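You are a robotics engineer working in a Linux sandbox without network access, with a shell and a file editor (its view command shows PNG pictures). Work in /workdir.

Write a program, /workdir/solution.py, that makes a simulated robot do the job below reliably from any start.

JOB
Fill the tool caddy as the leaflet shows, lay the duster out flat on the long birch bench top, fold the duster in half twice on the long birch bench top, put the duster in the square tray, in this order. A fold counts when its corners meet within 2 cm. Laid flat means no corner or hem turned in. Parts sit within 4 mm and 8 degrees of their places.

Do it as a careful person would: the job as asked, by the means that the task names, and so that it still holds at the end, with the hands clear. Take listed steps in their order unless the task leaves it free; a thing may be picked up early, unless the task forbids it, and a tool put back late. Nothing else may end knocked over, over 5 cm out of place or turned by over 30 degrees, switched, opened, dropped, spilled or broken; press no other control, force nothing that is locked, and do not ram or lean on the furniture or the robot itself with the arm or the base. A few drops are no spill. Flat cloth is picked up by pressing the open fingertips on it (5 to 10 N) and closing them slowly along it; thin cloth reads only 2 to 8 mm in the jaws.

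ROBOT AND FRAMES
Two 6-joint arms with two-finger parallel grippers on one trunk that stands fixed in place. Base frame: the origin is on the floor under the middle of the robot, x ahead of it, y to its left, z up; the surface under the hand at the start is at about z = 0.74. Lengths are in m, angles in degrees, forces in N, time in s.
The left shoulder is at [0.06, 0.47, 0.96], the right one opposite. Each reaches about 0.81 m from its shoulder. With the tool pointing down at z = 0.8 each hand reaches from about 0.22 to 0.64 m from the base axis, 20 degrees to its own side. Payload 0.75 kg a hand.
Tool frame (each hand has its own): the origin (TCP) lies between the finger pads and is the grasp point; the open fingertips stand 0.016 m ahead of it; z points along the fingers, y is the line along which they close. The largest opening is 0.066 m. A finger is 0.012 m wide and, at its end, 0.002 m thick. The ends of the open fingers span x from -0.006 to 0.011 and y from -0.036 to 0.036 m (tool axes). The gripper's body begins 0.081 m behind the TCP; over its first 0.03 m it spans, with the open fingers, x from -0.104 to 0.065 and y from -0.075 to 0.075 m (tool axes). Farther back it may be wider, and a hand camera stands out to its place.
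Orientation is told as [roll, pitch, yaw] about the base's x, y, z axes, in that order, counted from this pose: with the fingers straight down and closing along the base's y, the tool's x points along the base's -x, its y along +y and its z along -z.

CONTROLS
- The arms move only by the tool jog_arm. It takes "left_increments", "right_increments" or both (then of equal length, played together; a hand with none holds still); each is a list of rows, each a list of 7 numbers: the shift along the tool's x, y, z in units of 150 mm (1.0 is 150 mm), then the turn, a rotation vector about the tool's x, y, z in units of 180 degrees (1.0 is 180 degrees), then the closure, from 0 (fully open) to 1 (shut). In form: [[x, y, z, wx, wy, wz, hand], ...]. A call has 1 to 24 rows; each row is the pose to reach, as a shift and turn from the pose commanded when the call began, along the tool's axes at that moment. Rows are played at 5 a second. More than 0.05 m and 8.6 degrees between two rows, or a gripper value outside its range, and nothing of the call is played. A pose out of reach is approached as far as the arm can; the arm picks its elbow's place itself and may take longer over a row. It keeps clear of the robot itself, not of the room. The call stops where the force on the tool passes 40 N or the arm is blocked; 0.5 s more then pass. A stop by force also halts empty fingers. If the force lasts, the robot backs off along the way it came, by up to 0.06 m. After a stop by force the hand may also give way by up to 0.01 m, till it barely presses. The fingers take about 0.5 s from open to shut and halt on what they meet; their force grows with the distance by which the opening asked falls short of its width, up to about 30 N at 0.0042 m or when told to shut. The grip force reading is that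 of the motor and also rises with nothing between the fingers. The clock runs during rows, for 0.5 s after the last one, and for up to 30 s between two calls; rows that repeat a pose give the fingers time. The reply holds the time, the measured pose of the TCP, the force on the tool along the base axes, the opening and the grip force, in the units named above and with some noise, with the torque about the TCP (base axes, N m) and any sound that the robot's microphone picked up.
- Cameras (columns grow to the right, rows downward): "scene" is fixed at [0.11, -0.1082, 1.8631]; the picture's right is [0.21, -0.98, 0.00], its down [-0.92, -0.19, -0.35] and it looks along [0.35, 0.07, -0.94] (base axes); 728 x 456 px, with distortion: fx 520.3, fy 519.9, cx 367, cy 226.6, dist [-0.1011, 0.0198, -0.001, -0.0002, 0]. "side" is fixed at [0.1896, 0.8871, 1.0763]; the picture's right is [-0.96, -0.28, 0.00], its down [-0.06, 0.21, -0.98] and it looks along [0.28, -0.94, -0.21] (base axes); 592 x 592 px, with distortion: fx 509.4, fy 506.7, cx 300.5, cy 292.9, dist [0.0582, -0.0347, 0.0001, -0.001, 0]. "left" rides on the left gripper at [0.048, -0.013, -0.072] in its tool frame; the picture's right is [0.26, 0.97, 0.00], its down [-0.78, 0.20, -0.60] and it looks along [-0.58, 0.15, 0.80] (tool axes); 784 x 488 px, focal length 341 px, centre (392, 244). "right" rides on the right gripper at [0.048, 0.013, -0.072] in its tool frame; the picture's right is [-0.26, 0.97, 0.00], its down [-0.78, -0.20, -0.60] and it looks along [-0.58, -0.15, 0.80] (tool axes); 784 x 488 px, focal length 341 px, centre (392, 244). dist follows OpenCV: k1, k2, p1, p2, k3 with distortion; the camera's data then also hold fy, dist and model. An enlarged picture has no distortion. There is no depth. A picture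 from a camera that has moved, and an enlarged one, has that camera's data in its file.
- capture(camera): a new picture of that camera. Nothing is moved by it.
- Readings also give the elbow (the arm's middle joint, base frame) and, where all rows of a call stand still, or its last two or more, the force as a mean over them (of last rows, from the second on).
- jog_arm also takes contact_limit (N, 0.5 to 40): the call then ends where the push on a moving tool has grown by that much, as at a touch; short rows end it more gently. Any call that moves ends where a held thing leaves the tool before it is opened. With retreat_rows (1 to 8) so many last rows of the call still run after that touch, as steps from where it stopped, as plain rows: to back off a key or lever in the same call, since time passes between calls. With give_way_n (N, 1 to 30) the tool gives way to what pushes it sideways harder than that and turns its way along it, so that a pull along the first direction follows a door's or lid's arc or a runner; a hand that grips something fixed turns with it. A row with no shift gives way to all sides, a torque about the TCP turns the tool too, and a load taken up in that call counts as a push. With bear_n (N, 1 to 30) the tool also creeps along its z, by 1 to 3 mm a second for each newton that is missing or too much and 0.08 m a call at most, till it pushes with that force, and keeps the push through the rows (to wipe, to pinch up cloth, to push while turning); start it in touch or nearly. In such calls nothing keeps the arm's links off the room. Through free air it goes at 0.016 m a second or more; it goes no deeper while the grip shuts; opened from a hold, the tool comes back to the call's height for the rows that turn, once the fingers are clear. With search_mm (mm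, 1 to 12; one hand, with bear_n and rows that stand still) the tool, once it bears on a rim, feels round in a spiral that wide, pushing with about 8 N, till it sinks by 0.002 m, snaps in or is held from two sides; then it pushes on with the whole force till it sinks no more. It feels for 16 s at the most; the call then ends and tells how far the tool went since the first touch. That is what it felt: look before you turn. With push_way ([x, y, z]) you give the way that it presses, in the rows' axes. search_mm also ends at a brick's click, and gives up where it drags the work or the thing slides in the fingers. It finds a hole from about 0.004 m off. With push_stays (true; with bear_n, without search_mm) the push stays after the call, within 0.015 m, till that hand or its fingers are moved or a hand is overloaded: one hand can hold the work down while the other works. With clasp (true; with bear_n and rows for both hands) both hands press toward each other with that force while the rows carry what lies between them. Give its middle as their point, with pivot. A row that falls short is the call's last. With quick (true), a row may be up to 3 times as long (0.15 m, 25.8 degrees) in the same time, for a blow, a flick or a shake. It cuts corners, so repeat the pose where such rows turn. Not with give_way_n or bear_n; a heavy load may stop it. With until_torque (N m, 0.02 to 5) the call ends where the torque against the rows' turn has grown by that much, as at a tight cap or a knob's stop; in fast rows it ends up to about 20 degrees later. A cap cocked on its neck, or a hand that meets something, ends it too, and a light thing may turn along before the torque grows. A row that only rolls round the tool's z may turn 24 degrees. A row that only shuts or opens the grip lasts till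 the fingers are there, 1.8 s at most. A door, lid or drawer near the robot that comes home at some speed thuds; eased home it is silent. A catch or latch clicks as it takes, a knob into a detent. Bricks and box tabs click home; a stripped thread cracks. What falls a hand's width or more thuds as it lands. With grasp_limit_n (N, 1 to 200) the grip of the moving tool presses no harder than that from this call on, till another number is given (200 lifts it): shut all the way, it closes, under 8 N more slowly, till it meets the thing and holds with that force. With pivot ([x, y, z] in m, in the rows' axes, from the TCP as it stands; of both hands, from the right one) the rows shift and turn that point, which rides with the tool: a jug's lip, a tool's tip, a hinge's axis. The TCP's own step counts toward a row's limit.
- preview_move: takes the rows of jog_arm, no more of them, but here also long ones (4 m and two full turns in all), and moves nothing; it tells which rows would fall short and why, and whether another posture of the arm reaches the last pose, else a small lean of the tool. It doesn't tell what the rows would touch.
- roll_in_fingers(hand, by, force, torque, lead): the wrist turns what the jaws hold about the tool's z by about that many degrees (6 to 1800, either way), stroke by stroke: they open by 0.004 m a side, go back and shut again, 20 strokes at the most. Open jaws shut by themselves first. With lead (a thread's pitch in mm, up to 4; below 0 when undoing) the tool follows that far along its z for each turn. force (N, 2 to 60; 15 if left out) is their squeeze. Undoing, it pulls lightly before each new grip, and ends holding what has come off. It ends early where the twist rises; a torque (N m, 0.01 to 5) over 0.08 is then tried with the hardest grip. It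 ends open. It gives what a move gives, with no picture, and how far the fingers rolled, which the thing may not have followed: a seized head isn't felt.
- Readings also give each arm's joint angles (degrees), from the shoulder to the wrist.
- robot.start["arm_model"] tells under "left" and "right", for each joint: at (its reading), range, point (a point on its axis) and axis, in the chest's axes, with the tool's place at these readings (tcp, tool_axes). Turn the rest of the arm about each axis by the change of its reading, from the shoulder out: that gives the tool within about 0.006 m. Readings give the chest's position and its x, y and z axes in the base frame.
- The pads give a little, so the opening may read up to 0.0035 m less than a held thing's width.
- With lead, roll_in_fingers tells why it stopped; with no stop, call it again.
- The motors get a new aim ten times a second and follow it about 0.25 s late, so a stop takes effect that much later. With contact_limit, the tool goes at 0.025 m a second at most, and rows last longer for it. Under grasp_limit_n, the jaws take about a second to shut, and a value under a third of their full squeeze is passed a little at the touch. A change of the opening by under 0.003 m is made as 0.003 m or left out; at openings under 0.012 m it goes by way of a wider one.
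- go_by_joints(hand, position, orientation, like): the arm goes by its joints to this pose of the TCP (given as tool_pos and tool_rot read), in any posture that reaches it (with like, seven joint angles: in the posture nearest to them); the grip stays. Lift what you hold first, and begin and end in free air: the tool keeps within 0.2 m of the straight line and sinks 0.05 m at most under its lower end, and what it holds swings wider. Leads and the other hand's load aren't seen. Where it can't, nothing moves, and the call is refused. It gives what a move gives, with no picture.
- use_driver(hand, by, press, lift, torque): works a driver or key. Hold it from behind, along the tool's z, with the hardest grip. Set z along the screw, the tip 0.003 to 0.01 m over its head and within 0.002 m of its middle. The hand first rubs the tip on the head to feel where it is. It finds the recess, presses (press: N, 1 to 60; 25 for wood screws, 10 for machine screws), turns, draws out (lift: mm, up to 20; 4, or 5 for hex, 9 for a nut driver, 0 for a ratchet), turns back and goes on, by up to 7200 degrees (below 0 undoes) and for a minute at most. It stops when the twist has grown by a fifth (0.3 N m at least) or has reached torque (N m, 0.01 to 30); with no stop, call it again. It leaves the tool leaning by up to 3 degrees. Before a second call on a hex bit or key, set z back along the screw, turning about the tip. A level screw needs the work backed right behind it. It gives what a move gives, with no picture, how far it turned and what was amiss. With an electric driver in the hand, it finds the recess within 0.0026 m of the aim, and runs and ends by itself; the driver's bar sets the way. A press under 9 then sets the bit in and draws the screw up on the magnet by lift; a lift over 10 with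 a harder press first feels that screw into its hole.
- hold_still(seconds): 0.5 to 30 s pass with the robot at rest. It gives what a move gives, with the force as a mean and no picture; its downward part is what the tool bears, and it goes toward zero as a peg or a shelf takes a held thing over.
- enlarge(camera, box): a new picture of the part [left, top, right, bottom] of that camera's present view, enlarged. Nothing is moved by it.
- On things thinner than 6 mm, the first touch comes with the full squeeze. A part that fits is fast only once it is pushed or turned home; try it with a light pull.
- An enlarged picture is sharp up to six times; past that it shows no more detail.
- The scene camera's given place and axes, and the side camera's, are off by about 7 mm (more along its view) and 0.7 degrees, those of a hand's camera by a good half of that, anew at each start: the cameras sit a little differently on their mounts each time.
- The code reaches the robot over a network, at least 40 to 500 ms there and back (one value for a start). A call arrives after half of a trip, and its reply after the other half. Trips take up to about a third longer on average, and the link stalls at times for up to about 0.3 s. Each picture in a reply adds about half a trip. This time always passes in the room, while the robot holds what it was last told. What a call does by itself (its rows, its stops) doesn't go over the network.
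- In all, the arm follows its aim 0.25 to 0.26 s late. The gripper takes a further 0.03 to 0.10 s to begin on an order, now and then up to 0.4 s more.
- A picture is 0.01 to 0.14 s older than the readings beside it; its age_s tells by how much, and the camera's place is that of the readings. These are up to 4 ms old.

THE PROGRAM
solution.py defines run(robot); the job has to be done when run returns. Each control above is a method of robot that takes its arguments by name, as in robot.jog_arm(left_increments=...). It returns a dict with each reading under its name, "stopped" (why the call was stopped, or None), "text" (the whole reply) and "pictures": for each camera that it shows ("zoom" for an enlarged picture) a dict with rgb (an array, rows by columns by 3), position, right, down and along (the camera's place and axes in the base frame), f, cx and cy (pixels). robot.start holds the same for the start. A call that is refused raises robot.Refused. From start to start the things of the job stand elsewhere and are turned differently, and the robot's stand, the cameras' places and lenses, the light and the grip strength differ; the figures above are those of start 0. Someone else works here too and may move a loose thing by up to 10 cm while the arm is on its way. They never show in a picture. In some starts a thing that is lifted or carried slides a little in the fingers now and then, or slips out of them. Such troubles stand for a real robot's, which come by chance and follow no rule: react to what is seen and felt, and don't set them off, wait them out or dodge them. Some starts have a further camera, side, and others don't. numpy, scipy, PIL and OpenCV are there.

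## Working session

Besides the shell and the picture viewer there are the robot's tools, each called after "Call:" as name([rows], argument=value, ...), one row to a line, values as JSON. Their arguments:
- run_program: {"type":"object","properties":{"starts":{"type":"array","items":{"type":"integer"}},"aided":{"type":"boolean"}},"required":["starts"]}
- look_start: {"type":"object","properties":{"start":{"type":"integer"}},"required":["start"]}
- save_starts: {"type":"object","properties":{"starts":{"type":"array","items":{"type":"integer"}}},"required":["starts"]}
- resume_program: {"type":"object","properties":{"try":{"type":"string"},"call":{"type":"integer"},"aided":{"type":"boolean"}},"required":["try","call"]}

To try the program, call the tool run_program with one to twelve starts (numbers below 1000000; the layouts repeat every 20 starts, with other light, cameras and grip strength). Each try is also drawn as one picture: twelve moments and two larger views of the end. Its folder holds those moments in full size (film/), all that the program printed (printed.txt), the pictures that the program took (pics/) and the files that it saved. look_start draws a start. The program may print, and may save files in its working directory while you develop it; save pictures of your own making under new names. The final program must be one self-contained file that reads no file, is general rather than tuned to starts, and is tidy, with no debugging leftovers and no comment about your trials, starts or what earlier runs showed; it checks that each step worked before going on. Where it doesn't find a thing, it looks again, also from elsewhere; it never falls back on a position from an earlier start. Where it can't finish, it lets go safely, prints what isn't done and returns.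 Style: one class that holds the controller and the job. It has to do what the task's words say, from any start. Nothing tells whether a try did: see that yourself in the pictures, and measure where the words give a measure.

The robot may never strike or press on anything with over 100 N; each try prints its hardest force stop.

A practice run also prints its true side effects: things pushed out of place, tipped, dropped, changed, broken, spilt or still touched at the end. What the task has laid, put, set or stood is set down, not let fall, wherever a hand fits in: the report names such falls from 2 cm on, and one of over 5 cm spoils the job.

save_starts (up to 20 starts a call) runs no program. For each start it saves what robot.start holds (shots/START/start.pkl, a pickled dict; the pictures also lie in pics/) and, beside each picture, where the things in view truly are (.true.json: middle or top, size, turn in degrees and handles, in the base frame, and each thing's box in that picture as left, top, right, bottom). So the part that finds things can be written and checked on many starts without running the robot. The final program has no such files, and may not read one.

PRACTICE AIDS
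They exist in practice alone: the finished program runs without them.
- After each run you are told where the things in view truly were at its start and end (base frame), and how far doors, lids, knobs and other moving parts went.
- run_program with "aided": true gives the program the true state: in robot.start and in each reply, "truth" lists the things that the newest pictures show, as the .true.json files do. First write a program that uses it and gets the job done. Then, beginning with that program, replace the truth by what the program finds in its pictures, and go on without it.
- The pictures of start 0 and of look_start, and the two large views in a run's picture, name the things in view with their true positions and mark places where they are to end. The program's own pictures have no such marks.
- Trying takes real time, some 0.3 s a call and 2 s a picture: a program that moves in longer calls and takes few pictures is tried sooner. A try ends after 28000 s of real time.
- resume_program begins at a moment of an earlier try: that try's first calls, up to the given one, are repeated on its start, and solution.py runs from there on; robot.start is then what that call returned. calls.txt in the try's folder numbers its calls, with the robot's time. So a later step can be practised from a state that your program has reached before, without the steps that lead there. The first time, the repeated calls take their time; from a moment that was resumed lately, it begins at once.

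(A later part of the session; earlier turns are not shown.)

```bash
cd /workdir && cat parts/30_parts.py parts/40_caddy.py
```

```text
    # ---- Seeing the parts ----

    def match(self, view, name, poses, blur):
        """For each pose, how well the part's silhouette and colour changes lie on edges of a picture."""
        if blur not in view.blurred:
            view.blurred[blur] = cv2.GaussianBlur(view.shades, (0, 0), 0.7 * blur)
        shape = self.shapes[name]
        eyes = np.einsum("ki,kij->kj", view.pose[:3, 3] - poses[:, :3, 3], poses[:, :3, :3])
        front = eyes @ shape.normals.T > (shape.middles * shape.normals).sum(1)
        which, border = np.nonzero(front[:, shape.own] & np.where(front[:, shape.beyond], shape.differ,
                                                                 shape.convex))
        points = shape.ends[border] @ poses[which, :3, :3].transpose(0, 2, 1) + poses[which, None, :3, 3]
        sunk = points[:, 0, 2] < self.floor(poses[:, :3, 3])[which] - 0.004
        ends = project(view, points)
        along = ends[:, 1] - ends[:, 0]
        inward = unit(along[:, ::-1] * [1, -1])
        inner, outer, deep, beyond = (
            sample(image, ends.mean(1) + way * inward) for image, way in (
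                (view.blurred[blur], blur), (view.blurred[blur], -blur),
                (view.shades, blur + 2), (view.shades, -blur - 2)))
        contrast = np.nan_to_num(length((inner - outer) * [1, 1, 0.6]))
        materials = shape.materials[border]
        fits = (0.15 + 0.85 * likeness(deep, materials)) * (1 - 0.6 * likeness(beyond, materials))
        aslant = np.minimum(length(unit(eyes)[:, :2]) / 0.45, 1) ** 2
        weights = length(along) * np.where(shape.differ[border], aslant[which] + 0.01, 1) * ~sunk
        return (np.bincount(which, weights * fits * contrast / (contrast + 0.15), len(poses))
                / (np.bincount(which, weights, len(poses)) + 1e-6))

    def refine(self, view, name, pose, pivot, doubt, rounds):
        """Improve a part's pose by a random search within six doubts, told in the frame `pivot`."""
        scale = view.focal[0] / length(view.pose[:3, 3] - pose[:3, 3])
        inside = np.linalg.inv(pivot) @ pose
        best, spread = np.zeros(6), np.eye(6)
        for left in range(rounds - 1, -1, -1):
            blur = int(np.clip(scale * max(doubt[:3]) * (left / rounds) ** 2, 1, 10))
            trials = self.chance.multivariate_normal(best, spread, 64)
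            poses = pivot @ np.array([nudge(trial * doubt) for trial in trials]) @ inside
            scores = self.match(view, name, poses, blur) - 0.002 * length(trials) ** 2
            steps = trials[np.argsort(-scores)[:10]] - best
            best, spread = best + steps.mean(0), 0.3 * spread + 0.07 * steps.T @ steps
        pose = pivot @ nudge(best * doubt) @ inside
        return Record(pose=pose, score=self.match(view, name, pose[None], 2)[0])

    def refine_resting(self, view, name, pose, shift, rounds=9):
        """Improve the pose of a part that can only slide and turn on what it rests on."""
        angle = 0.09 if name == "dropper" or pose[2, 2] < 0.7 else 0.0
        return self.refine(view, name, pose, frame(carry(pose, 0.03 * UP)),
                           np.array([shift, shift, 0.0003, 0, 0, angle]), rounds)

    def locate(self, view, name, low, high, lying):
        """The best place for a standing or a lying part between two corners of a picture."""
        shape, dropper = self.shapes[name], name == "dropper"
        mark, material = (0.04, "teal") if name == "punch" else (0.06, name.split()[0])
        spots = ground(low, high, 0, 0.003).reshape(-1, 3)
        spots[:, 2] = self.floor(spots) + (shape.radius if lying else mark)
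        fits = likeness(sample(view.shades, project(view, spots)), MATERIALS["white" if dropper else material])
        spots = spots[np.argsort(-fits)[:np.clip((fits > 0.4).sum(), 5, 2500)]]
        poses = np.array([frame(spot - mark * axes[:, 2], axes) for axes in [
            turn(yaw * DEGREE * UP) @ turn([0, -np.pi / 2 * lying, 0])
            for yaw in (range(0, 360, 15) if lying else range(0, 90, 15) if dropper else [0])]
            for spot in spots])
        blur = int(np.clip(0.0025 * view.focal[0] / length(view.pose[:3, 3] - spots[0]), 2, 10))
        scores = np.concatenate([self.match(view, name, poses[first:first + 1000], blur)
                                 for first in range(0, len(poses), 1000)])
        found = []
        for _ in range(3):
            pose = poses[scores.argmax()]
            found.append(self.refine_resting(view, name, pose, 0.002))
            scores[length(poses[:, :3, 3] - pose[:3, 3]) < 0.015] = 0
        return max(found, key=lambda seen: seen.score)

    def seat(self, name):
        return frame(self.hole(name) - HOLE_DEPTH * UP, self.caddy[:3, :3])

    def seated(self, name):
        return name in self.parts and length(self.parts[name][:3, 3] - self.seat(name)[:3, 3]) < 0.006

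    def find_part(self, view, name, low, high):
        """The part's pose: where it was last seen if it is still there, else wherever it shows best."""
        found = []
        if name in self.parts:
            pose = self.seat(name) if self.seated(name) else self.parts[name]
            found.append(self.refine_resting(view, name, pose, 0.002))
            found[0].score += 0.12
        if not found or found[0].score < 0.5:
            found += [self.locate(view, name, low, high, lying) for lying in (False, True)]
        best = max(found, key=lambda seen: seen.score)
        return best.pose if best.score > 0.27 else None

    def survey(self):
        """Find the parts and the duster in the scene camera's picture, looking farther for lost ones."""
        self.park(*HANDS)
        self.follow_caddy()
        lost = list(PARTS)
        for reach in ((0.19, 0.25), (0.25, 0.45), (0.3, 0.8)):
            low, high = self.board[:2, 3] - reach, self.board[:2, 3] + reach
            view = self.look_down(low, high)
            for name in list(lost):
                pose = self.find_part(view, name, low, high)
                if pose is not None:
                    self.parts[name] = pose
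                    lost.remove(name)
            if not lost:
                break
        self.parts = {name: pose for name, pose in self.parts.items() if name not in lost}

    # ---- Filling the caddy ----

    def floor(self, points):
        """The height of the caddy, the board or the bench under points."""
        return np.select([(np.abs(carry(np.linalg.inv(pose), points)[..., :2]) < size[:2] / 2).all(-1)
                          for pose, size in ((self.caddy, CADDY), (self.board, BOARD + 0.01))],
                         [CADDY_TOP, BOARD_TOP], BENCH)

    def gripper(self, width):
        """Points on the outside of the gripper, in the tool's frame."""
        fingers = [(x, side * (width / 2 + out), FINGERTIP - back)
                   for back in np.linspace(0, 0.07, 9) for side in (-1, 1)
                   for x in np.linspace(-0.004 - 0.35 * back, 0.007 + 0.3 * back, 3)
                   for out in (0, 0.001 + 0.36 * back)]
        gap = product([0], np.linspace(-width / 2, width / 2, 7), [FINGERTIP])
        rail = product((-0.024, 0.034), np.linspace(-0.08, 0.08, 9), (-0.068, -0.1))
        camera = product((0.04, 0.07), (-0.027, 0, 0.027), (-0.066, -0.098))
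        motor = product((-0.12, -0.09, -0.06), (-0.025, 0, 0.025), (-0.09, -0.14))
        wrist = [0.055 * spoke - back * UP for spoke in circle(8) for back in (0.15, 0.24)]
        return np.array([*fingers, *gap, *rail, *camera, *motor, *wrist])

    def clearance(self, points, name=None, berth=0.0):
        """How far sets of points stay from all on the bench but the named part, with a berth round the tray."""
        caddy, board, tray = (carry(np.linalg.inv(pose), points) for pose in (self.caddy, self.board, self.tray))
        heights = points[..., 2]
        gaps = [np.maximum((np.abs(caddy[..., :2]) - CADDY[:2] / 2).max(-1), heights - CADDY_TOP + 0.003),
                np.maximum((np.abs(board[..., :2]) - BOARD[:2] / 2).max(-1), heights - BOARD_TOP + 0.003),
                np.maximum(np.abs(np.abs(tray[..., :2]).max(-1) - 0.111) - 0.005 - berth,
                           heights - BENCH - TRAY[2]),
                heights - BENCH + 0.012, 0.165 - caddy[..., 0],
                np.maximum(points[..., 0] - STAND[0], heights - STAND[1])]
        for other, pose in self.parts.items():
            for height, radius, material in PARTS[other] * (other != name):
                middle = carry(pose, height * UP)
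                gaps.append(np.maximum(
                    length(points[..., :2] - middle[:2]) - radius * (1.3 if material == "cream" else 1),
                    points[..., 2] - middle[2] - radius * length(pose[2, :2])))
        return np.min(gaps, axis=(0, -1))

    def best_stance(self, hand, name, poses, width):
        """Of some tool poses, the one that is most easily reached from above, and its cost."""
        easy = [(min(self.slack(hand, pose, shifted(pose, 0.07 * UP)), 0.25), pose) for pose in poses]
        easy = [(slack, pose) for slack, pose in easy if slack > 0.0]
        if not easy:
            return np.inf, None
        points = self.gripper(width)
        room = self.clearance(np.array([carry(pose, points) for _, pose in easy]), name)
        costs = [np.inf if gap < 0.001 else 4 * max(0.0, 1 - gap / 0.014) ** 2 + 2 * (1 - slack / 0.25) ** 2
                 + 0.1 * self.inverse(hand, pose)[5] ** 2 for gap, (slack, pose) in zip(room, easy)]
        return min(costs), easy[np.argmin(costs)][1]

    def plan_transfer(self, name, goals, leans):
        """The best hand and grip for taking a part from where it is to one of some poses."""
        part, radius = self.parts[name], self.shapes[name].radius
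        spins = [spin(angle * DEGREE) for angle in range(0, 360, 90 if name == "dropper" else 15)]
        lying = part[2, 2] < 0.7
        plans = []
        for hand, lean, drop in product(HANDS, np.array(leans) * DEGREE, (0.014, 0.004) if lying else [0]):
            grip = frame((GRIP_HEIGHT - drop) * UP, pointing(0, lean))
            if lying:
                spare = radius - 0.005 - FINGERTIP * abs(np.sin(lean))
                grip = shifted(grip, [np.sign(lean) * min(0, spare), 0, 0])
            starts = [part @ turned @ grip for turned in ([spin(0), spin(np.pi)] if lying else spins)]
            cost, start = self.best_stance(hand, name, starts, 2 * radius + 0.016)
            if cost < np.inf:
                ends = [goal @ turned @ grip for goal in goals for turned in spins]
                more, end = self.best_stance(hand, name, ends, 2 * radius + 0.012)
                if end is not None:
                    plans.append(Record(cost=cost + more + 5 * (abs(lean) - 0.17) ** 2 - 100 * drop,
                                        hand=hand, name=name, width=2 * radius, start=start,
                                        goal=end @ np.linalg.inv(start) @ part))
        return min((plan for plan in plans if plan.cost < np.inf), key=lambda plan: plan.cost, default=None)

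    def free_spots(self, name):
        """Places on the board where a part can be stood clear of the others."""
        spots = carry(self.board, ground((-0.125, -0.1), (0.02, 0.101), 0, 0.04).reshape(-1, 3))
        room = self.clearance((spots + 0.016 * UP)[:, None], name)
        return [frame(spot) for spot in spots[room > 0.0175]]

    def holds(self, plan):
        return abs(self.opening(plan.hand) + 0.001 - plan.width) < 0.004

    def hover(self, plan):
        """Look at the part from just above; gives its pose, or None if it is not there."""
        hand, name, part = plan.hand, plan.name, self.parts[plan.name]
        self.closure[hand] = 1 - (plan.width + 0.016) / FULL_OPENING
        over = shifted(plan.start, UP * (0.035 + (self.shapes[name].height - GRIP_HEIGHT) * part[2, 2]))
        if self.travel({hand: self.eased(hand, over)}, 0.9):
            return None
        view = self.look(hand)
        seen = self.refine_resting(view, name, part, 0.004, 14)
        self.say('hover', name, round(seen.score, 2), difference(part, seen.pose) * 1000)
        if part[2, 2] < 0.7 and seen.score < 0.45:
            return part  # The duster may hide a lying part from the hand's camera.
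        if seen.score < 0.4:
            other = self.locate(view, name, part[:2, 3] - 0.05, part[:2, 3] + 0.05, False)
            self.say('other', round(other.score, 2), difference(part, other.pose) * 1000)
            seen = other if other.score > seen.score + 0.08 else seen
        return seen.pose if seen.score > 0.28 else None

    def pick(self, plan, seen):
        """Take the part, which was seen close to where the plan has it; tells whether it is held."""
        hand = plan.hand
        start = seen @ np.linalg.inv(self.parts[plan.name]) @ plan.start
        self.move({hand: [shifted(start, UP * (self.pose(hand)[2, 3] - start[2, 3] - 0.01)),
                          shifted(start, 0.02 * UP)]}, stride=0.012)
        if self.lower(hand, np.zeros(3), start[:3, 3], 0.0012, 0.004) > 0.008:
            return False
        plan.held = np.linalg.inv(self.pose(hand)) @ seen
        plan.held[1, 3] -= carry(plan.held, GRIP_HEIGHT * UP)[1]
        self.set_opening([hand], 0, 3, grasp_limit_n=22)
        return self.holds(plan)

    def see_held(self, plan):
        """Measure how the part sits in the fingers; gives the picture, or None if it is not seen there."""
        view, tool = self.look(plan.hand), self.pose(plan.hand)
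        doubt = np.array([0.002, 0.0008, 0.002, 0.015, 0.05, 0.015])
        seen = self.refine(view, plan.name, tool @ plan.held, tool, doubt, 24)
        held = np.linalg.inv(tool) @ seen.pose
        self.say('held', plan.name, round(seen.score, 2), difference(plan.held, held) * 1000)
        if seen.score < 0.2:
            return None
        plan.held = held
        return view

    def tool_for(self, plan, height):
        """The tool pose that holds the part upright, so high over its goal."""
        return shifted(plan.goal, height * UP) @ np.linalg.inv(plan.held)

    def insert(self, plan):
        """Bring the held part over its hole, aim by the hand's camera, and lower it to the bottom."""
        hand, name = plan.hand, plan.name
        self.move({hand: self.route(hand, self.tool_for(plan, HOLE_DEPTH + 0.025), 0.9)}, stride=0.025)
        for _ in range(6):
            self.move({hand: self.tool_for(plan, HOLE_DEPTH + 0.012)}, stride=0.008)
            view = self.holds(plan) and self.see_held(plan)
            if not view:
                return False
            rings = self.fit_rings(view, doubt=(0.002, 0.004))
            seat = self.seat(name)[:3, 3]
            if rings:
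                seat = carry(view.pose @ np.linalg.inv(self.caddy @ rings.pose), seat)
            self.say('rings', rings and rings.rings, (seat - self.seat(name)[:3, 3]) * 1000)
            plan.goal = frame(seat, plan.goal[:3, :3])
            miss = difference(plan.goal, self.pose(hand) @ plan.held)
            self.check('over', plan)
            if length(miss[:2]) > 0.006 or length(miss[3:]) > 2.5 * DEGREE:
                continue
            left = self.lower(hand, plan.held[:3, 3], seat, 0.0006, HOLE_DEPTH)
            self.check(f'lowered {left * 1000:.1f}', plan)
            if left < 0.008:
                return True
            self.move({hand: shifted(self.pose(hand), UP * (HOLE_DEPTH + 0.008 - left))}, stride=0.008)
        return False

    def release(self, plan):
        self.set_opening([plan.hand], plan.width + 0.012, 3)
        self.move({plan.hand: self.eased(plan.hand, shifted(self.pose(plan.hand), 0.065 * UP))}, stride=0.015)

    def stand(self, plan):
        """Stand the held part upright at the plan's goal."""
        hand = plan.hand
        self.move({hand: self.route(hand, self.tool_for(plan, 0.025), 0.9)}, stride=0.025)
        if self.holds(plan):
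            self.check('stand', plan)
            self.lower(hand, plan.held[:3, 3], plan.goal[:3, 3] - 0.003 * UP, 0.003)
            self.check('stood', plan)

    def fit_part(self, name, replans=2):
        """One attempt to put a part in its hole, or else to stand it where it can be taken better."""
        plan = None
        if self.parts[name][2, 2] > 0.7:
            plan = self.plan_transfer(name, [self.seat(name)], range(0, 33, 4))
        direct = plan is not None
        plan = plan or self.plan_transfer(name, self.free_spots(name), [-65, -55, -45, 0, 20, 45, 55, 65])
        self.say('plan', name, direct, plan and (plan.hand, round(plan.cost, 1)))
        if plan is None:
            return
        self.park(*set(HANDS) - {plan.hand})
        seen = self.hover(plan)
        if seen is not None and length(seen[:3, 3] - self.parts[name][:3, 3]) > 0.012:
            self.parts[name] = seen
            if replans:
                return self.fit_part(name, replans - 1)
        elif seen is not None and self.pick(plan, seen):
            if not direct:
                self.stand(plan)
            elif not self.insert(plan) and self.holds(plan):
                plan.goal = self.parts[name]
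                self.stand(plan)
            self.parts[name] = plan.goal
        self.release(plan)

    def fill_caddy(self):
        attempts = dict.fromkeys(PARTS, 0)
        while True:
            self.survey()
            name = next((name for name in PARTS if not self.seated(name)), None)
            if name is None:
                return
            attempts[name] += 1
            if attempts[name] > 8:
                raise RuntimeError(f"the {name} " + ("did not go in" if name in self.parts else "was not found"))
            if name in self.parts:
                self.fit_part(name)
```

```bash
cd /workdir && cat parts/50_cloth_moves.py
```

```text
    # ---- Seeing and handling cloth ----

    def choose_ground(self):
        """Fix the near left corner of the square between board and tray on which the duster is laid."""
        board = carry(self.board, CORNERS * BOARD / 2)
        spare = board[:, 1].min() - carry(self.tray, CORNERS * TRAY / 2)[:, 1].max() - DUSTER
        self.origin = np.array([max(board[:, 0].min() - 0.01, STAND[0] + 0.09),
                                board[:, 1].min() - np.clip(spare / 2, 0.01, 0.025), BENCH])

    def spot(self, ahead, across, height=0.0):
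        """A point over the duster's square, counted from its near left corner."""
        return self.origin + (ahead, -across, height)

    def find_cloth(self, middle, reach, cell):
        """A view of the whole duster, a grid on the bench, its shades, and which of it is duster."""
        for _ in range(5):
            low, high = middle[:2] - reach, middle[:2] + reach
            view = self.look_down(low, high)
            grid = ground(low, high, BENCH + 0.003, cell)
            colours = np.nan_to_num(sample(view.shades, project(view, grid)))
            blue = colours[..., 1]
            yellow = np.median(blue[(blue < -0.1) & (blue > -0.5)]) - blue
            labels, _ = ndimage.label(ndimage.binary_opening(yellow > 0.17, iterations=2))
            sizes = np.bincount(labels[(labels > 0) & (yellow > 0.45)], minlength=1)
            mask = ndimage.binary_fill_holes(labels == sizes.argmax())
            if sizes.max() * cell ** 2 < 0.002:
                middle, reach = self.spot(0.25, 0.15), (0.4, 0.7)
            elif mask.sum() > mask[3:-3, 3:-3].sum() or np.max(reach) > 0.5:
                middle, reach = grid[mask].mean(0), 0.33
            else:
                return view, grid, colours, mask
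        raise RuntimeError("the duster was not found")

    def see_cloth(self, middle=None, reach=0.3):
        """The duster's outline as seen from above, with its tips and its corners from the near left on."""
        self.park(*set(HANDS) - set(self.pleats))
        cell = 0.001
        view, grid, colours, mask = self.find_cloth(self.spot(0.19, 0.19) if middle is None else middle, reach, cell)
        contour = max(cv2.findContours(np.uint8(mask), cv2.RETR_EXTERNAL, cv2.CHAIN_APPROX_NONE)[0],
                      key=len)[:, 0, ::-1]
        core = ndimage.binary_erosion(mask, iterations=4)
        cloth = Record(view=view, outline=grid[tuple(contour.T)], inside=grid[core], light=colours[core, 2],
                       middle=grid[mask].mean(0), share=mask.sum() * (cell / DUSTER) ** 2,
                       yaw=((cv2.minAreaRect(np.float32(contour))[2] + 45) % 90 - 45) * DEGREE)
        cover = cv2.filter2D(np.float32(mask), -1, annulus(0, 0.025, cell))[tuple(contour.T)]
        cover = ndimage.gaussian_filter1d(cover, 2, mode="wrap")
        peaks = (cover == ndimage.minimum_filter1d(cover, 41, mode="wrap")) & (cover < 0.45)
        cloth.tips = [self.describe_tip(cloth, index) for index in np.flatnonzero(peaks)]
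        self.find_corners(cloth)
        return cloth

    def describe_tip(self, cloth, index):
        """A point of the outline, the way into the cloth, and how much it looks like a bare corner."""
        point = cloth.outline[index]
        ways = [[unit(np.subtract(*cloth.outline.take(index + way * np.array(arc), 0, mode="wrap")))
                 for way in (-1, 1)] for arc in ((22, 4), (75, 25))]
        angle, broad = (np.degrees(np.arccos(np.clip(before @ after, -1, 1))) for before, after in ways)
        near = np.argsort(length(cloth.inside - point))[:400]
        square = max(np.exp(-((angle - 91) / 14) ** 2), 0.7 * np.exp(-((broad - 91) / 14) ** 2))
        return Record(point=point, index=index, angle=angle,
                      inward=unit(unit(cloth.inside[near].mean(0) - point) + sum(ways[0])),
                      trust=square * min(1.0, 0.04 / cloth.light[near].std()))

    def find_corners(self, cloth):
        """Where the duster's sides would meet, where its outline ends toward there, and the gaps between."""
        axes, corners, ends = turn(cloth.yaw * UP), [], []
        for signs in CORNERS:
            points = cloth.outline @ axes * signs
            near = length(points - points[points.sum(1).argmax()]) < 0.05
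            corners.append(at_height(axes @ (points[near].max(0) * signs), BENCH))
            outward = cloth.outline @ turn(np.clip(cloth.yaw, -0.2, 0.2) * UP) @ signs
            ends.append(at_height(cloth.outline[outward > outward.max() - 0.002].mean(0), BENCH))
        cloth.corners, cloth.ends = np.array(corners), np.array(ends)
        cloth.gaps = length((cloth.outline - cloth.corners[:, None])[..., :2]).min(1)
        cloth.sides = length(np.roll(cloth.corners, -1, 0) - cloth.corners)

    def fingertip(self, hand):
        return carry(self.pose(hand), FINGERTIP * UP)

    def outward(self, hand, point):
        return heading(point - self.links[hand].shoulder)

    def plan_pinch(self, hand, grip, along, other=None, either_way=False):
        """A pinch of a pleat with about the heading `along`, clear of all else; None if there is no room."""
        outward, point = self.outward(hand, grip.point), at_height(grip.point, BENCH)
        options = [(abs(lean) + 0.03 * swerve ** 2 + 12 * (1 - np.cos(along + (swerve + flip) * DEGREE - outward))
                    + (0 if either_way else flip / 4), along + (swerve + flip) * DEGREE, lean * DEGREE, swerve * DEGREE)
                   for swerve, flip, lean in product(range(-grip.leeway, grip.leeway + 1, 15), (0, 180),
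                                                     range(-35, 36, 7))]
        points = self.gripper(grip.width)
        for _, yaw, lean, swerve in sorted(options):
            axes = pointing(yaw, lean)
            axes = turn(np.cross(UP, axes[:, 1]) * (axes[:, 1] @ grip.dip)) @ axes
            pose = frame(point - FINGERTIP * axes[:, 2], axes)
            if self.slack(hand, pose, shifted(pose, 0.05 * UP)) > 0.03:
                outside = carry(pose, points)
                if self.clearance(outside, berth=grip.berth) > 0.002 and (
                        other is None or length(outside[:, None] - other.outside).min() > 0.04):
                    return Record(hand=hand, point=point, pose=pose, outside=outside, width=grip.width,
                                  trust=grip.trust, along=along, yaw=outward + wrapped(yaw - outward),
                                  sweep=at_height(axes[:, 1], 0) * (axes[:, 1] @ grip.still) * grip.width / 2,
                                  swerve=swerve, tilt=np.zeros(3))
        return None

    def plan_pair(self, left, right):
        """Pinches for both hands with their pleats in line; None if there is no room."""
        along = heading(right.point - left.point)
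        first = self.plan_pinch("left", left, along)
        second = first and self.plan_pinch("right", right, along, first)
        return second and (first, second)

    def tip_grip(self, tip):
        """A deep grip just inside a tip."""
        depth = min(0.0125 / np.sin(tip.angle * DEGREE / 2 + 0.01), 0.024) + 0.005 * min(self.misses, 2)
        return Grip(tip.point + depth * tip.inward, 0.036, 75, tip.trust, berth=0.012)

    def hem_grip(self, cloth, corner, toward, trust=0.0, inset=0.016):
        """A shallow grip of the hem that runs from a corner toward a point."""
        along = unit(at_height(toward - corner, 0))
        inward = unit(np.cross(UP, along) * (np.cross(UP, along) @ (cloth.middle - corner)))
        point = cloth.outline[length(cloth.outline - corner - inset * along + 0.006 * inward).argmin()]
        return Grip(point + (0.004 + 0.004 * min(self.misses, 2)) * inward, 0.028, 30, trust, -2 * DEGREE * inward)

    def pressing(self, hand, pose, force):
        """The joint angles to command so that the fingertips press straight down at a pose."""
        joints = self.inverse(hand, pose)
        sinks = np.array([carry(pose, FINGERTIP * UP)[2] - carry(self.forward(hand, joints + 0.001 * step),
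                                                                 FINGERTIP * UP)[2] for step in np.eye(6)])
        return joints + JOINT_GIVE * force * sinks / 0.001

    def pinch(self, *plans, again=True):
        """Take the cloth with one or both hands, if need be `again`; tells whether all took it."""
        self.pleats.update({plan.hand: plan for plan in plans})
        self.park(*set(HANDS) - set(self.pleats))
        for plan in plans:
            self.closure[plan.hand] = 1 - plan.width / FULL_OPENING
        self.move({plan.hand: self.route(plan.hand, shifted(plan.pose, 0.05 * UP), 0.87) for plan in plans})
        self.gather(plans)
        if empty := [plan for plan in plans if again and not self.has_cloth(plan.hand)]:
            self.move({plan.hand: shifted(plan.pose, 0.035 * UP) for plan in empty}, stride=0.015)
            self.set_opening([plan.hand for plan in empty], empty[0].width + 0.006)
            self.gather(empty)
        taken = all(map(self.has_cloth, self.pleats))
        self.misses = 0 if taken else self.misses + 1
        return taken

    def gather(self, plans, force=4):
        """Press the open fingertips on the cloth and close them along it."""
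        self.move({plan.hand: shifted(plan.pose, 0.012 * UP) for plan in plans}, stride=0.015)
        lows, courses, closings = {}, {}, {}
        for plan in plans:
            hand = plan.hand
            self.trim(hand, FINGERTIP * UP, plan.point, 0.0015, 2)
            lows[hand] = shifted(self.pose(hand), UP * (BENCH - self.fingertip(hand)[2]))
            touch, press = self.inverse(hand, lows[hand]), self.pressing(hand, lows[hand], force)
            lows[hand] = shifted(lows[hand], plan.sweep)
            swept = self.pressing(hand, lows[hand], force)
            courses[hand] = [*np.linspace(self.joints(hand), touch, 3)[1:], *np.linspace(touch, press, 4), press,
                             *np.linspace(press, swept, 9), swept, swept]
            closings[hand] = np.r_[[self.closure[hand]] * 8, np.linspace(self.closure[hand], 1, 9), 1]
        if self.play(courses, closings, grasp_limit_n=25):
            self.play({hand: course[-3:] for hand, course in courses.items()})
        self.move({hand: shifted(low, 0.006 * UP) for hand, low in lows.items()}, stride=0.005)
        self.pinched(*plans)

    def smooth(self, pin, outward):
        """Pin the cloth with one fingertip while the other one strokes it outward; tells if there was room."""
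        hands = sorted(HANDS, key=lambda hand: length(pin - self.links[hand].shoulder))
        plans = (self.plan_pinch(hand, Grip(pin + outward * width / 2, width, leeway, 0.0, -2.5 * DEGREE * outward),
                                 heading(outward) + np.pi / 2, either_way=True)
                 for leeway, width, hand in product((15, 45), (0.066, 0.054), hands))
        plan = next(filter(None, plans), None)
        if plan:
            widths = np.linspace(0.004, plan.width, 10)
            outward = at_height(plan.pose[:3, 1], 0) * np.sign(plan.pose[:3, 1] @ outward)
            self.rub(plan.hand, [shifted(plan.pose, outward * (width - plan.width) / 2) for width in widths], widths)
        return plan is not None

    def slide(self, cloth, shift, swing=0.0):
        """Press both fingertips on the duster near its leading edge, and draw and turn it on the bench."""
        way = unit(shift)
        point = cloth.middle + way * (((cloth.outline - cloth.middle) @ way).max() - 0.045)
        hands = sorted(HANDS, key=lambda hand: length(point - self.links[hand].shoulder))
        plans = (self.plan_pinch(hand, Grip(point, 0.06, 30), heading(way), either_way=True) for hand in hands)
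        plan = next(filter(None, plans), None)
        if plan:
            hand, lever = plan.hand, plan.pose[:3, 3] - at_height(cloth.middle, BENCH)
            poses = [frame(plan.pose[:3, 3] + part * shift + turn(part * swing * UP) @ lever - lever,
                           turn(part * swing * UP) @ plan.pose[:3, :3])
                     for part in np.linspace(0, 1, 4 + int(length(shift) / 0.008))]
            self.rub(hand, poses, [plan.width] * len(poses))

    def rub(self, hand, poses, widths):
        """Press the fingertips lightly on the cloth, take them through poses and openings, and lift them."""
        self.park(*set(HANDS) - {hand})
        self.closure[hand] = 1 - widths[0] / FULL_OPENING
        self.move({hand: self.route(hand, shifted(poses[0], 0.05 * UP), 0.85) + [shifted(poses[0], 0.015 * UP)]})
        rows = [self.pressing(hand, pose, 2) for pose in poses]
        self.play({hand: [*np.linspace(self.joints(hand), rows[0], 6)[1:], *rows, rows[-1]]},
                  {hand: 1 - np.r_[[widths[0]] * 5, widths, widths[-1]] / FULL_OPENING})
        self.move({hand: self.eased(hand, shifted(self.pose(hand), 0.05 * UP))}, stride=0.015)

    def has_cloth(self, hand):
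        return 0.0005 < self.opening(hand) < 0.016

    def holding_pose(self, hand, point):
        """The tool pose with the fingertips at a point and the pleat about as wanted."""
        outward, pleat = self.outward(hand, point), self.pleats[hand]
        axes = turn(pleat.tilt) @ pointing(np.clip(pleat.yaw, outward - 2.3, outward + 2.3))
        return self.eased(hand, frame(point - FINGERTIP * axes[:, 2], axes), FINGERTIP, 0.06)

    def lead_cloth(self, paths, stride=0.025):
        """Take fingertips through points; tells whether the hands still have the cloth."""
        paths = {hand: list(path) for hand, path in paths.items()}
        for _ in range(3):
            if not all(map(self.has_cloth, paths)):
                return False
            if not self.move({hand: [self.holding_pose(hand, point) for point in path]
                              for hand, path in paths.items()}, stride):
                break
            hand, path = next(iter(paths.items()))
            here = self.fingertip(hand)
            legs = [length(here - a) + length(here - b) - length(a - b) for a, b in zip(path, path[1:])]
            done = 1 + int(np.argmin(legs)) if legs and min(legs) < 0.01 else 0
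            paths = {hand: path[done:] for hand, path in paths.items()}
        return all(map(self.has_cloth, paths))

    def let_go(self):
        """Open the hands that are at the cloth and lift them; what still hangs is laid down first."""
        if not self.pleats:
            return
        holding = [hand for hand in self.pleats if self.has_cloth(hand)]
        if len(holding) == 1 and self.fingertip(holding[0])[2] > BENCH + 0.045:
            self.park(*set(self.pleats) - set(holding))
            height = self.fingertip(holding[0])[2] - BENCH
            self.lead_cloth({holding[0]: [self.spot(0.2, 0.14, max(height, 0.15)), self.spot(0.04, 0.06, 0.012)]})
            self.pleats = {holding[0]: self.pleats[holding[0]]}
        if not self.misses:
            self.released = [Record(point=at_height(self.fingertip(hand), BENCH), trust=self.pleats[hand].trust)
                             for hand in holding]
        self.set_opening(self.pleats, 0.024, 3)
        self.move({hand: [self.eased(hand, shifted(self.pose(hand), height * UP)) for height in (0.012, 0.07)]
                   for hand in self.pleats})
        self.pleats = {}

    def drag_out(self, plan):
        """Let the duster hang from one tip and lay it out behind that tip."""
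        if self.pinch(plan) and self.lead_cloth({"right": [self.fingertip("right") + 0.15 * UP]}):
            plan.yaw = wrapped(plan.yaw - plan.along - 50 * DEGREE) + 15 * DEGREE
            self.lead_cloth({"right": [self.spot(*point) for point in (
                (0.24, 0.28, 0.44), (0.42, 0.35, 0.44), (0.42, 0.33, 0.39),
                (0.3, 0.235, 0.3), (0.07, 0.075, 0.06), (0.02, 0.04, 0.012))]}, 0.031)
        self.let_go()

    def lead_pair(self, paths, span):
        """Take the hands, `span` apart, through the same points (ahead, height) or each through its own."""
        paths = np.broadcast_to(paths, (2, *np.shape(paths)[-2:]))
        widths = np.sqrt(np.maximum(span ** 2 - length(paths[0] - paths[1]) ** 2, min(span, 0.2) ** 2))
        return self.lead_cloth({hand: [self.spot(ahead, (DUSTER + SIDE[hand] * width) / 2, height)
                                       for (ahead, height), width in zip(path, widths)]
                                for hand, path in zip(HANDS, paths)})

    def hoist(self, left, right):
        """Lift the pinched duster clear of the bench and draw it taut; tells how far apart the hands are."""
        apart = self.fingertip("right") - self.fingertip("left")
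        span = min(length(apart) - 0.01, 0.265)
        middle = (self.fingertip("right") + self.fingertip("left")) / 2
        swing = wrapped(-np.pi / 2 - heading(apart))
        steps = 1 + int(abs(swing) / 0.5)
        for step in range(steps + 1):
            centre = middle + step / steps * (self.spot(0.12, DUSTER / 2) - middle)
            centre[2] = BENCH + 0.14 + 0.2 * step / steps
            half = span / 2 * turn(swing * step / steps * UP) @ unit(at_height(apart, 0))
            for plan in (left, right):
                plan.yaw += swing / steps * (step > 0)
            self.lead_cloth({hand: [centre + SIDE[hand] * half] for hand in HANDS}, 0.031)
        for span in np.linspace(min(span + 0.012, 0.265), 0.266, 2 + int((0.255 - span) / 0.014)):
            self.lead_pair([(0.12, 0.34)], span)
            apart = length(self.fingertip("left") - self.fingertip("right"))
            if span - apart > 0.007:
                return apart
        return span

    def far_hem(self, cloth):
        """The middle of the duster's far hem, the way along it to the right, and the way beyond it."""
        along = unit(cloth.ends[2] - cloth.ends[3])
        return cloth.ends[2:].mean(0), along, np.cross(UP, along)

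    def grip_depths(self, cloth):
        """How far the left and the right hand's fingertips are from the far hem."""
        middle, _, onward = self.far_hem(cloth)
        return np.array([(middle - self.fingertip(hand)) @ onward for hand in HANDS])

    def far_hem_is_whole(self, cloth):
        tips = [self.describe_tip(cloth, length(cloth.outline - end).argmin()) for end in cloth.ends[2:]]
        return 0.255 < length(cloth.ends[2] - cloth.ends[3]) < 0.31 and self.crookedness(cloth, *tips) < 0.02

    def spread(self, plans):
        """Hold the duster taut by two points and lay it down, square, by drawing it toward the robot."""
        if self.pinch(*plans):
            span = self.hoist(*plans)
            shoulder = self.links["left"].shoulder - self.origin
            far = min(0.36, self.board[0, 3] + 0.235 - self.origin[0],
                      shoulder[0] + np.sqrt(REACH ** 2 - (shoulder[1] + (DUSTER - span) / 2) ** 2))
            path, skew, end = [], 0.0, 0.02
            for _ in range(2):
                path += [(far - 0.06, 0.345), (far, 0.31), (far - 0.05, 0.255), (min(0.22, far - 0.125), 0.195),
                         (min(0.07, far - 0.28), 0.05), (min(0.04, far - 0.295), 0.01)]
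                onward = unit(np.array([(max(0.0, 0.14 - height), -height) for _, height in path]))
                if not self.lead_pair([path + SIDE[hand] * skew / 2 * onward for hand in HANDS], span):
                    break
                cloth = self.see_cloth()
                hems = DUSTER - self.grip_depths(cloth)
                self.say('hems', hems * 1000, round(cloth.yaw / DEGREE), round(span, 3), self.far_hem_is_whole(cloth))
                if not self.far_hem_is_whole(cloth) or hems.max() > 0.17:
                    break
                if hems.max() > 0.06:
                    return self.fetch(span, DUSTER - hems)
                end = np.clip(hems.mean(), 0.02, 0.04)
                if path[0][1] < 0.3 or abs(hems[1] - hems[0]) < 0.012:
                    break
                path, skew = [(0.1, 0.2)], hems[1] - hems[0]
            self.lead_pair([[(min(end, far - 0.295) + SIDE[hand] * skew / 2, 0.01)] for hand in HANDS], span)
        self.let_go()

    def reach_of_far_hem(self, cloth):
        """How far ahead the far hem may lie for the hands to take its corners."""
        grips = [self.hem_grip(cloth, *cloth.ends[pair]) for pair in ([3, 2], [2, 3])]
        for ahead in (0.19, 0.175, 0.16):
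            bounds = self.spot(-0.05, DUSTER), self.spot(ahead, 0.01)
            if self.plan_pair(*(grip._replace(point=np.clip(grip.point, *bounds)) for grip in grips)):
                return ahead
        return 0.145

    def draw_near(self, span, depths, goal=0.19):
        """Lift the held hem until the far one has slid within reach; gives the duster as it is seen then."""
        excess = np.minimum(depths - goal - 0.01, 0.1)
        for _ in range(4):
            if not self.lead_pair([[(-0.01 - min(more, 0.0), np.clip(more / 0.7, 0.012, 0.19))]
                                   for more in excess], span):
                return None
            cloth = self.see_cloth()
            misses = cloth.ends[:1:-1, 0] - self.origin[0] - self.reach_of_far_hem(cloth)
            self.say('draw', excess * 1000, misses * 1000)
            if (misses < (0.005, 0.013)).all():
                break
            excess += 0.85 * misses
        return cloth

    def fetch(self, span, depths):
        """Draw the far hem within reach by the held one, and lay that one down in a loose fold."""
        if cloth := self.draw_near(span, depths):
            limit = cloth.ends[2:, 0].min() - self.origin[0] - 0.08
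            self.lead_pair([[(ahead + min(0.7 * height * out, max(0.0, limit - ahead)), 0.012 + 0.7 * height * up)
                             for out, up in ((0, 1), (0.5, 0.75), (1, 0.05))]
                            for ahead, _, height in (self.fingertip(hand) - self.origin for hand in HANDS)], span)
        self.let_go()
        self.released = [Record(point=end, trust=0.0) for end in self.see_cloth().ends[:2]]

    def take_near_hem(self, plans, again=True):
        """Pinch the near corners and hold them square; tells how far apart they are, or None."""
        if not self.pinch(*plans, again=again):
            return None
        apart = plans[1].point - plans[0].point
        for plan in plans:
            plan.yaw += wrapped(-np.pi / 2 - heading(apart))
        return min(length(apart), 0.268)
```

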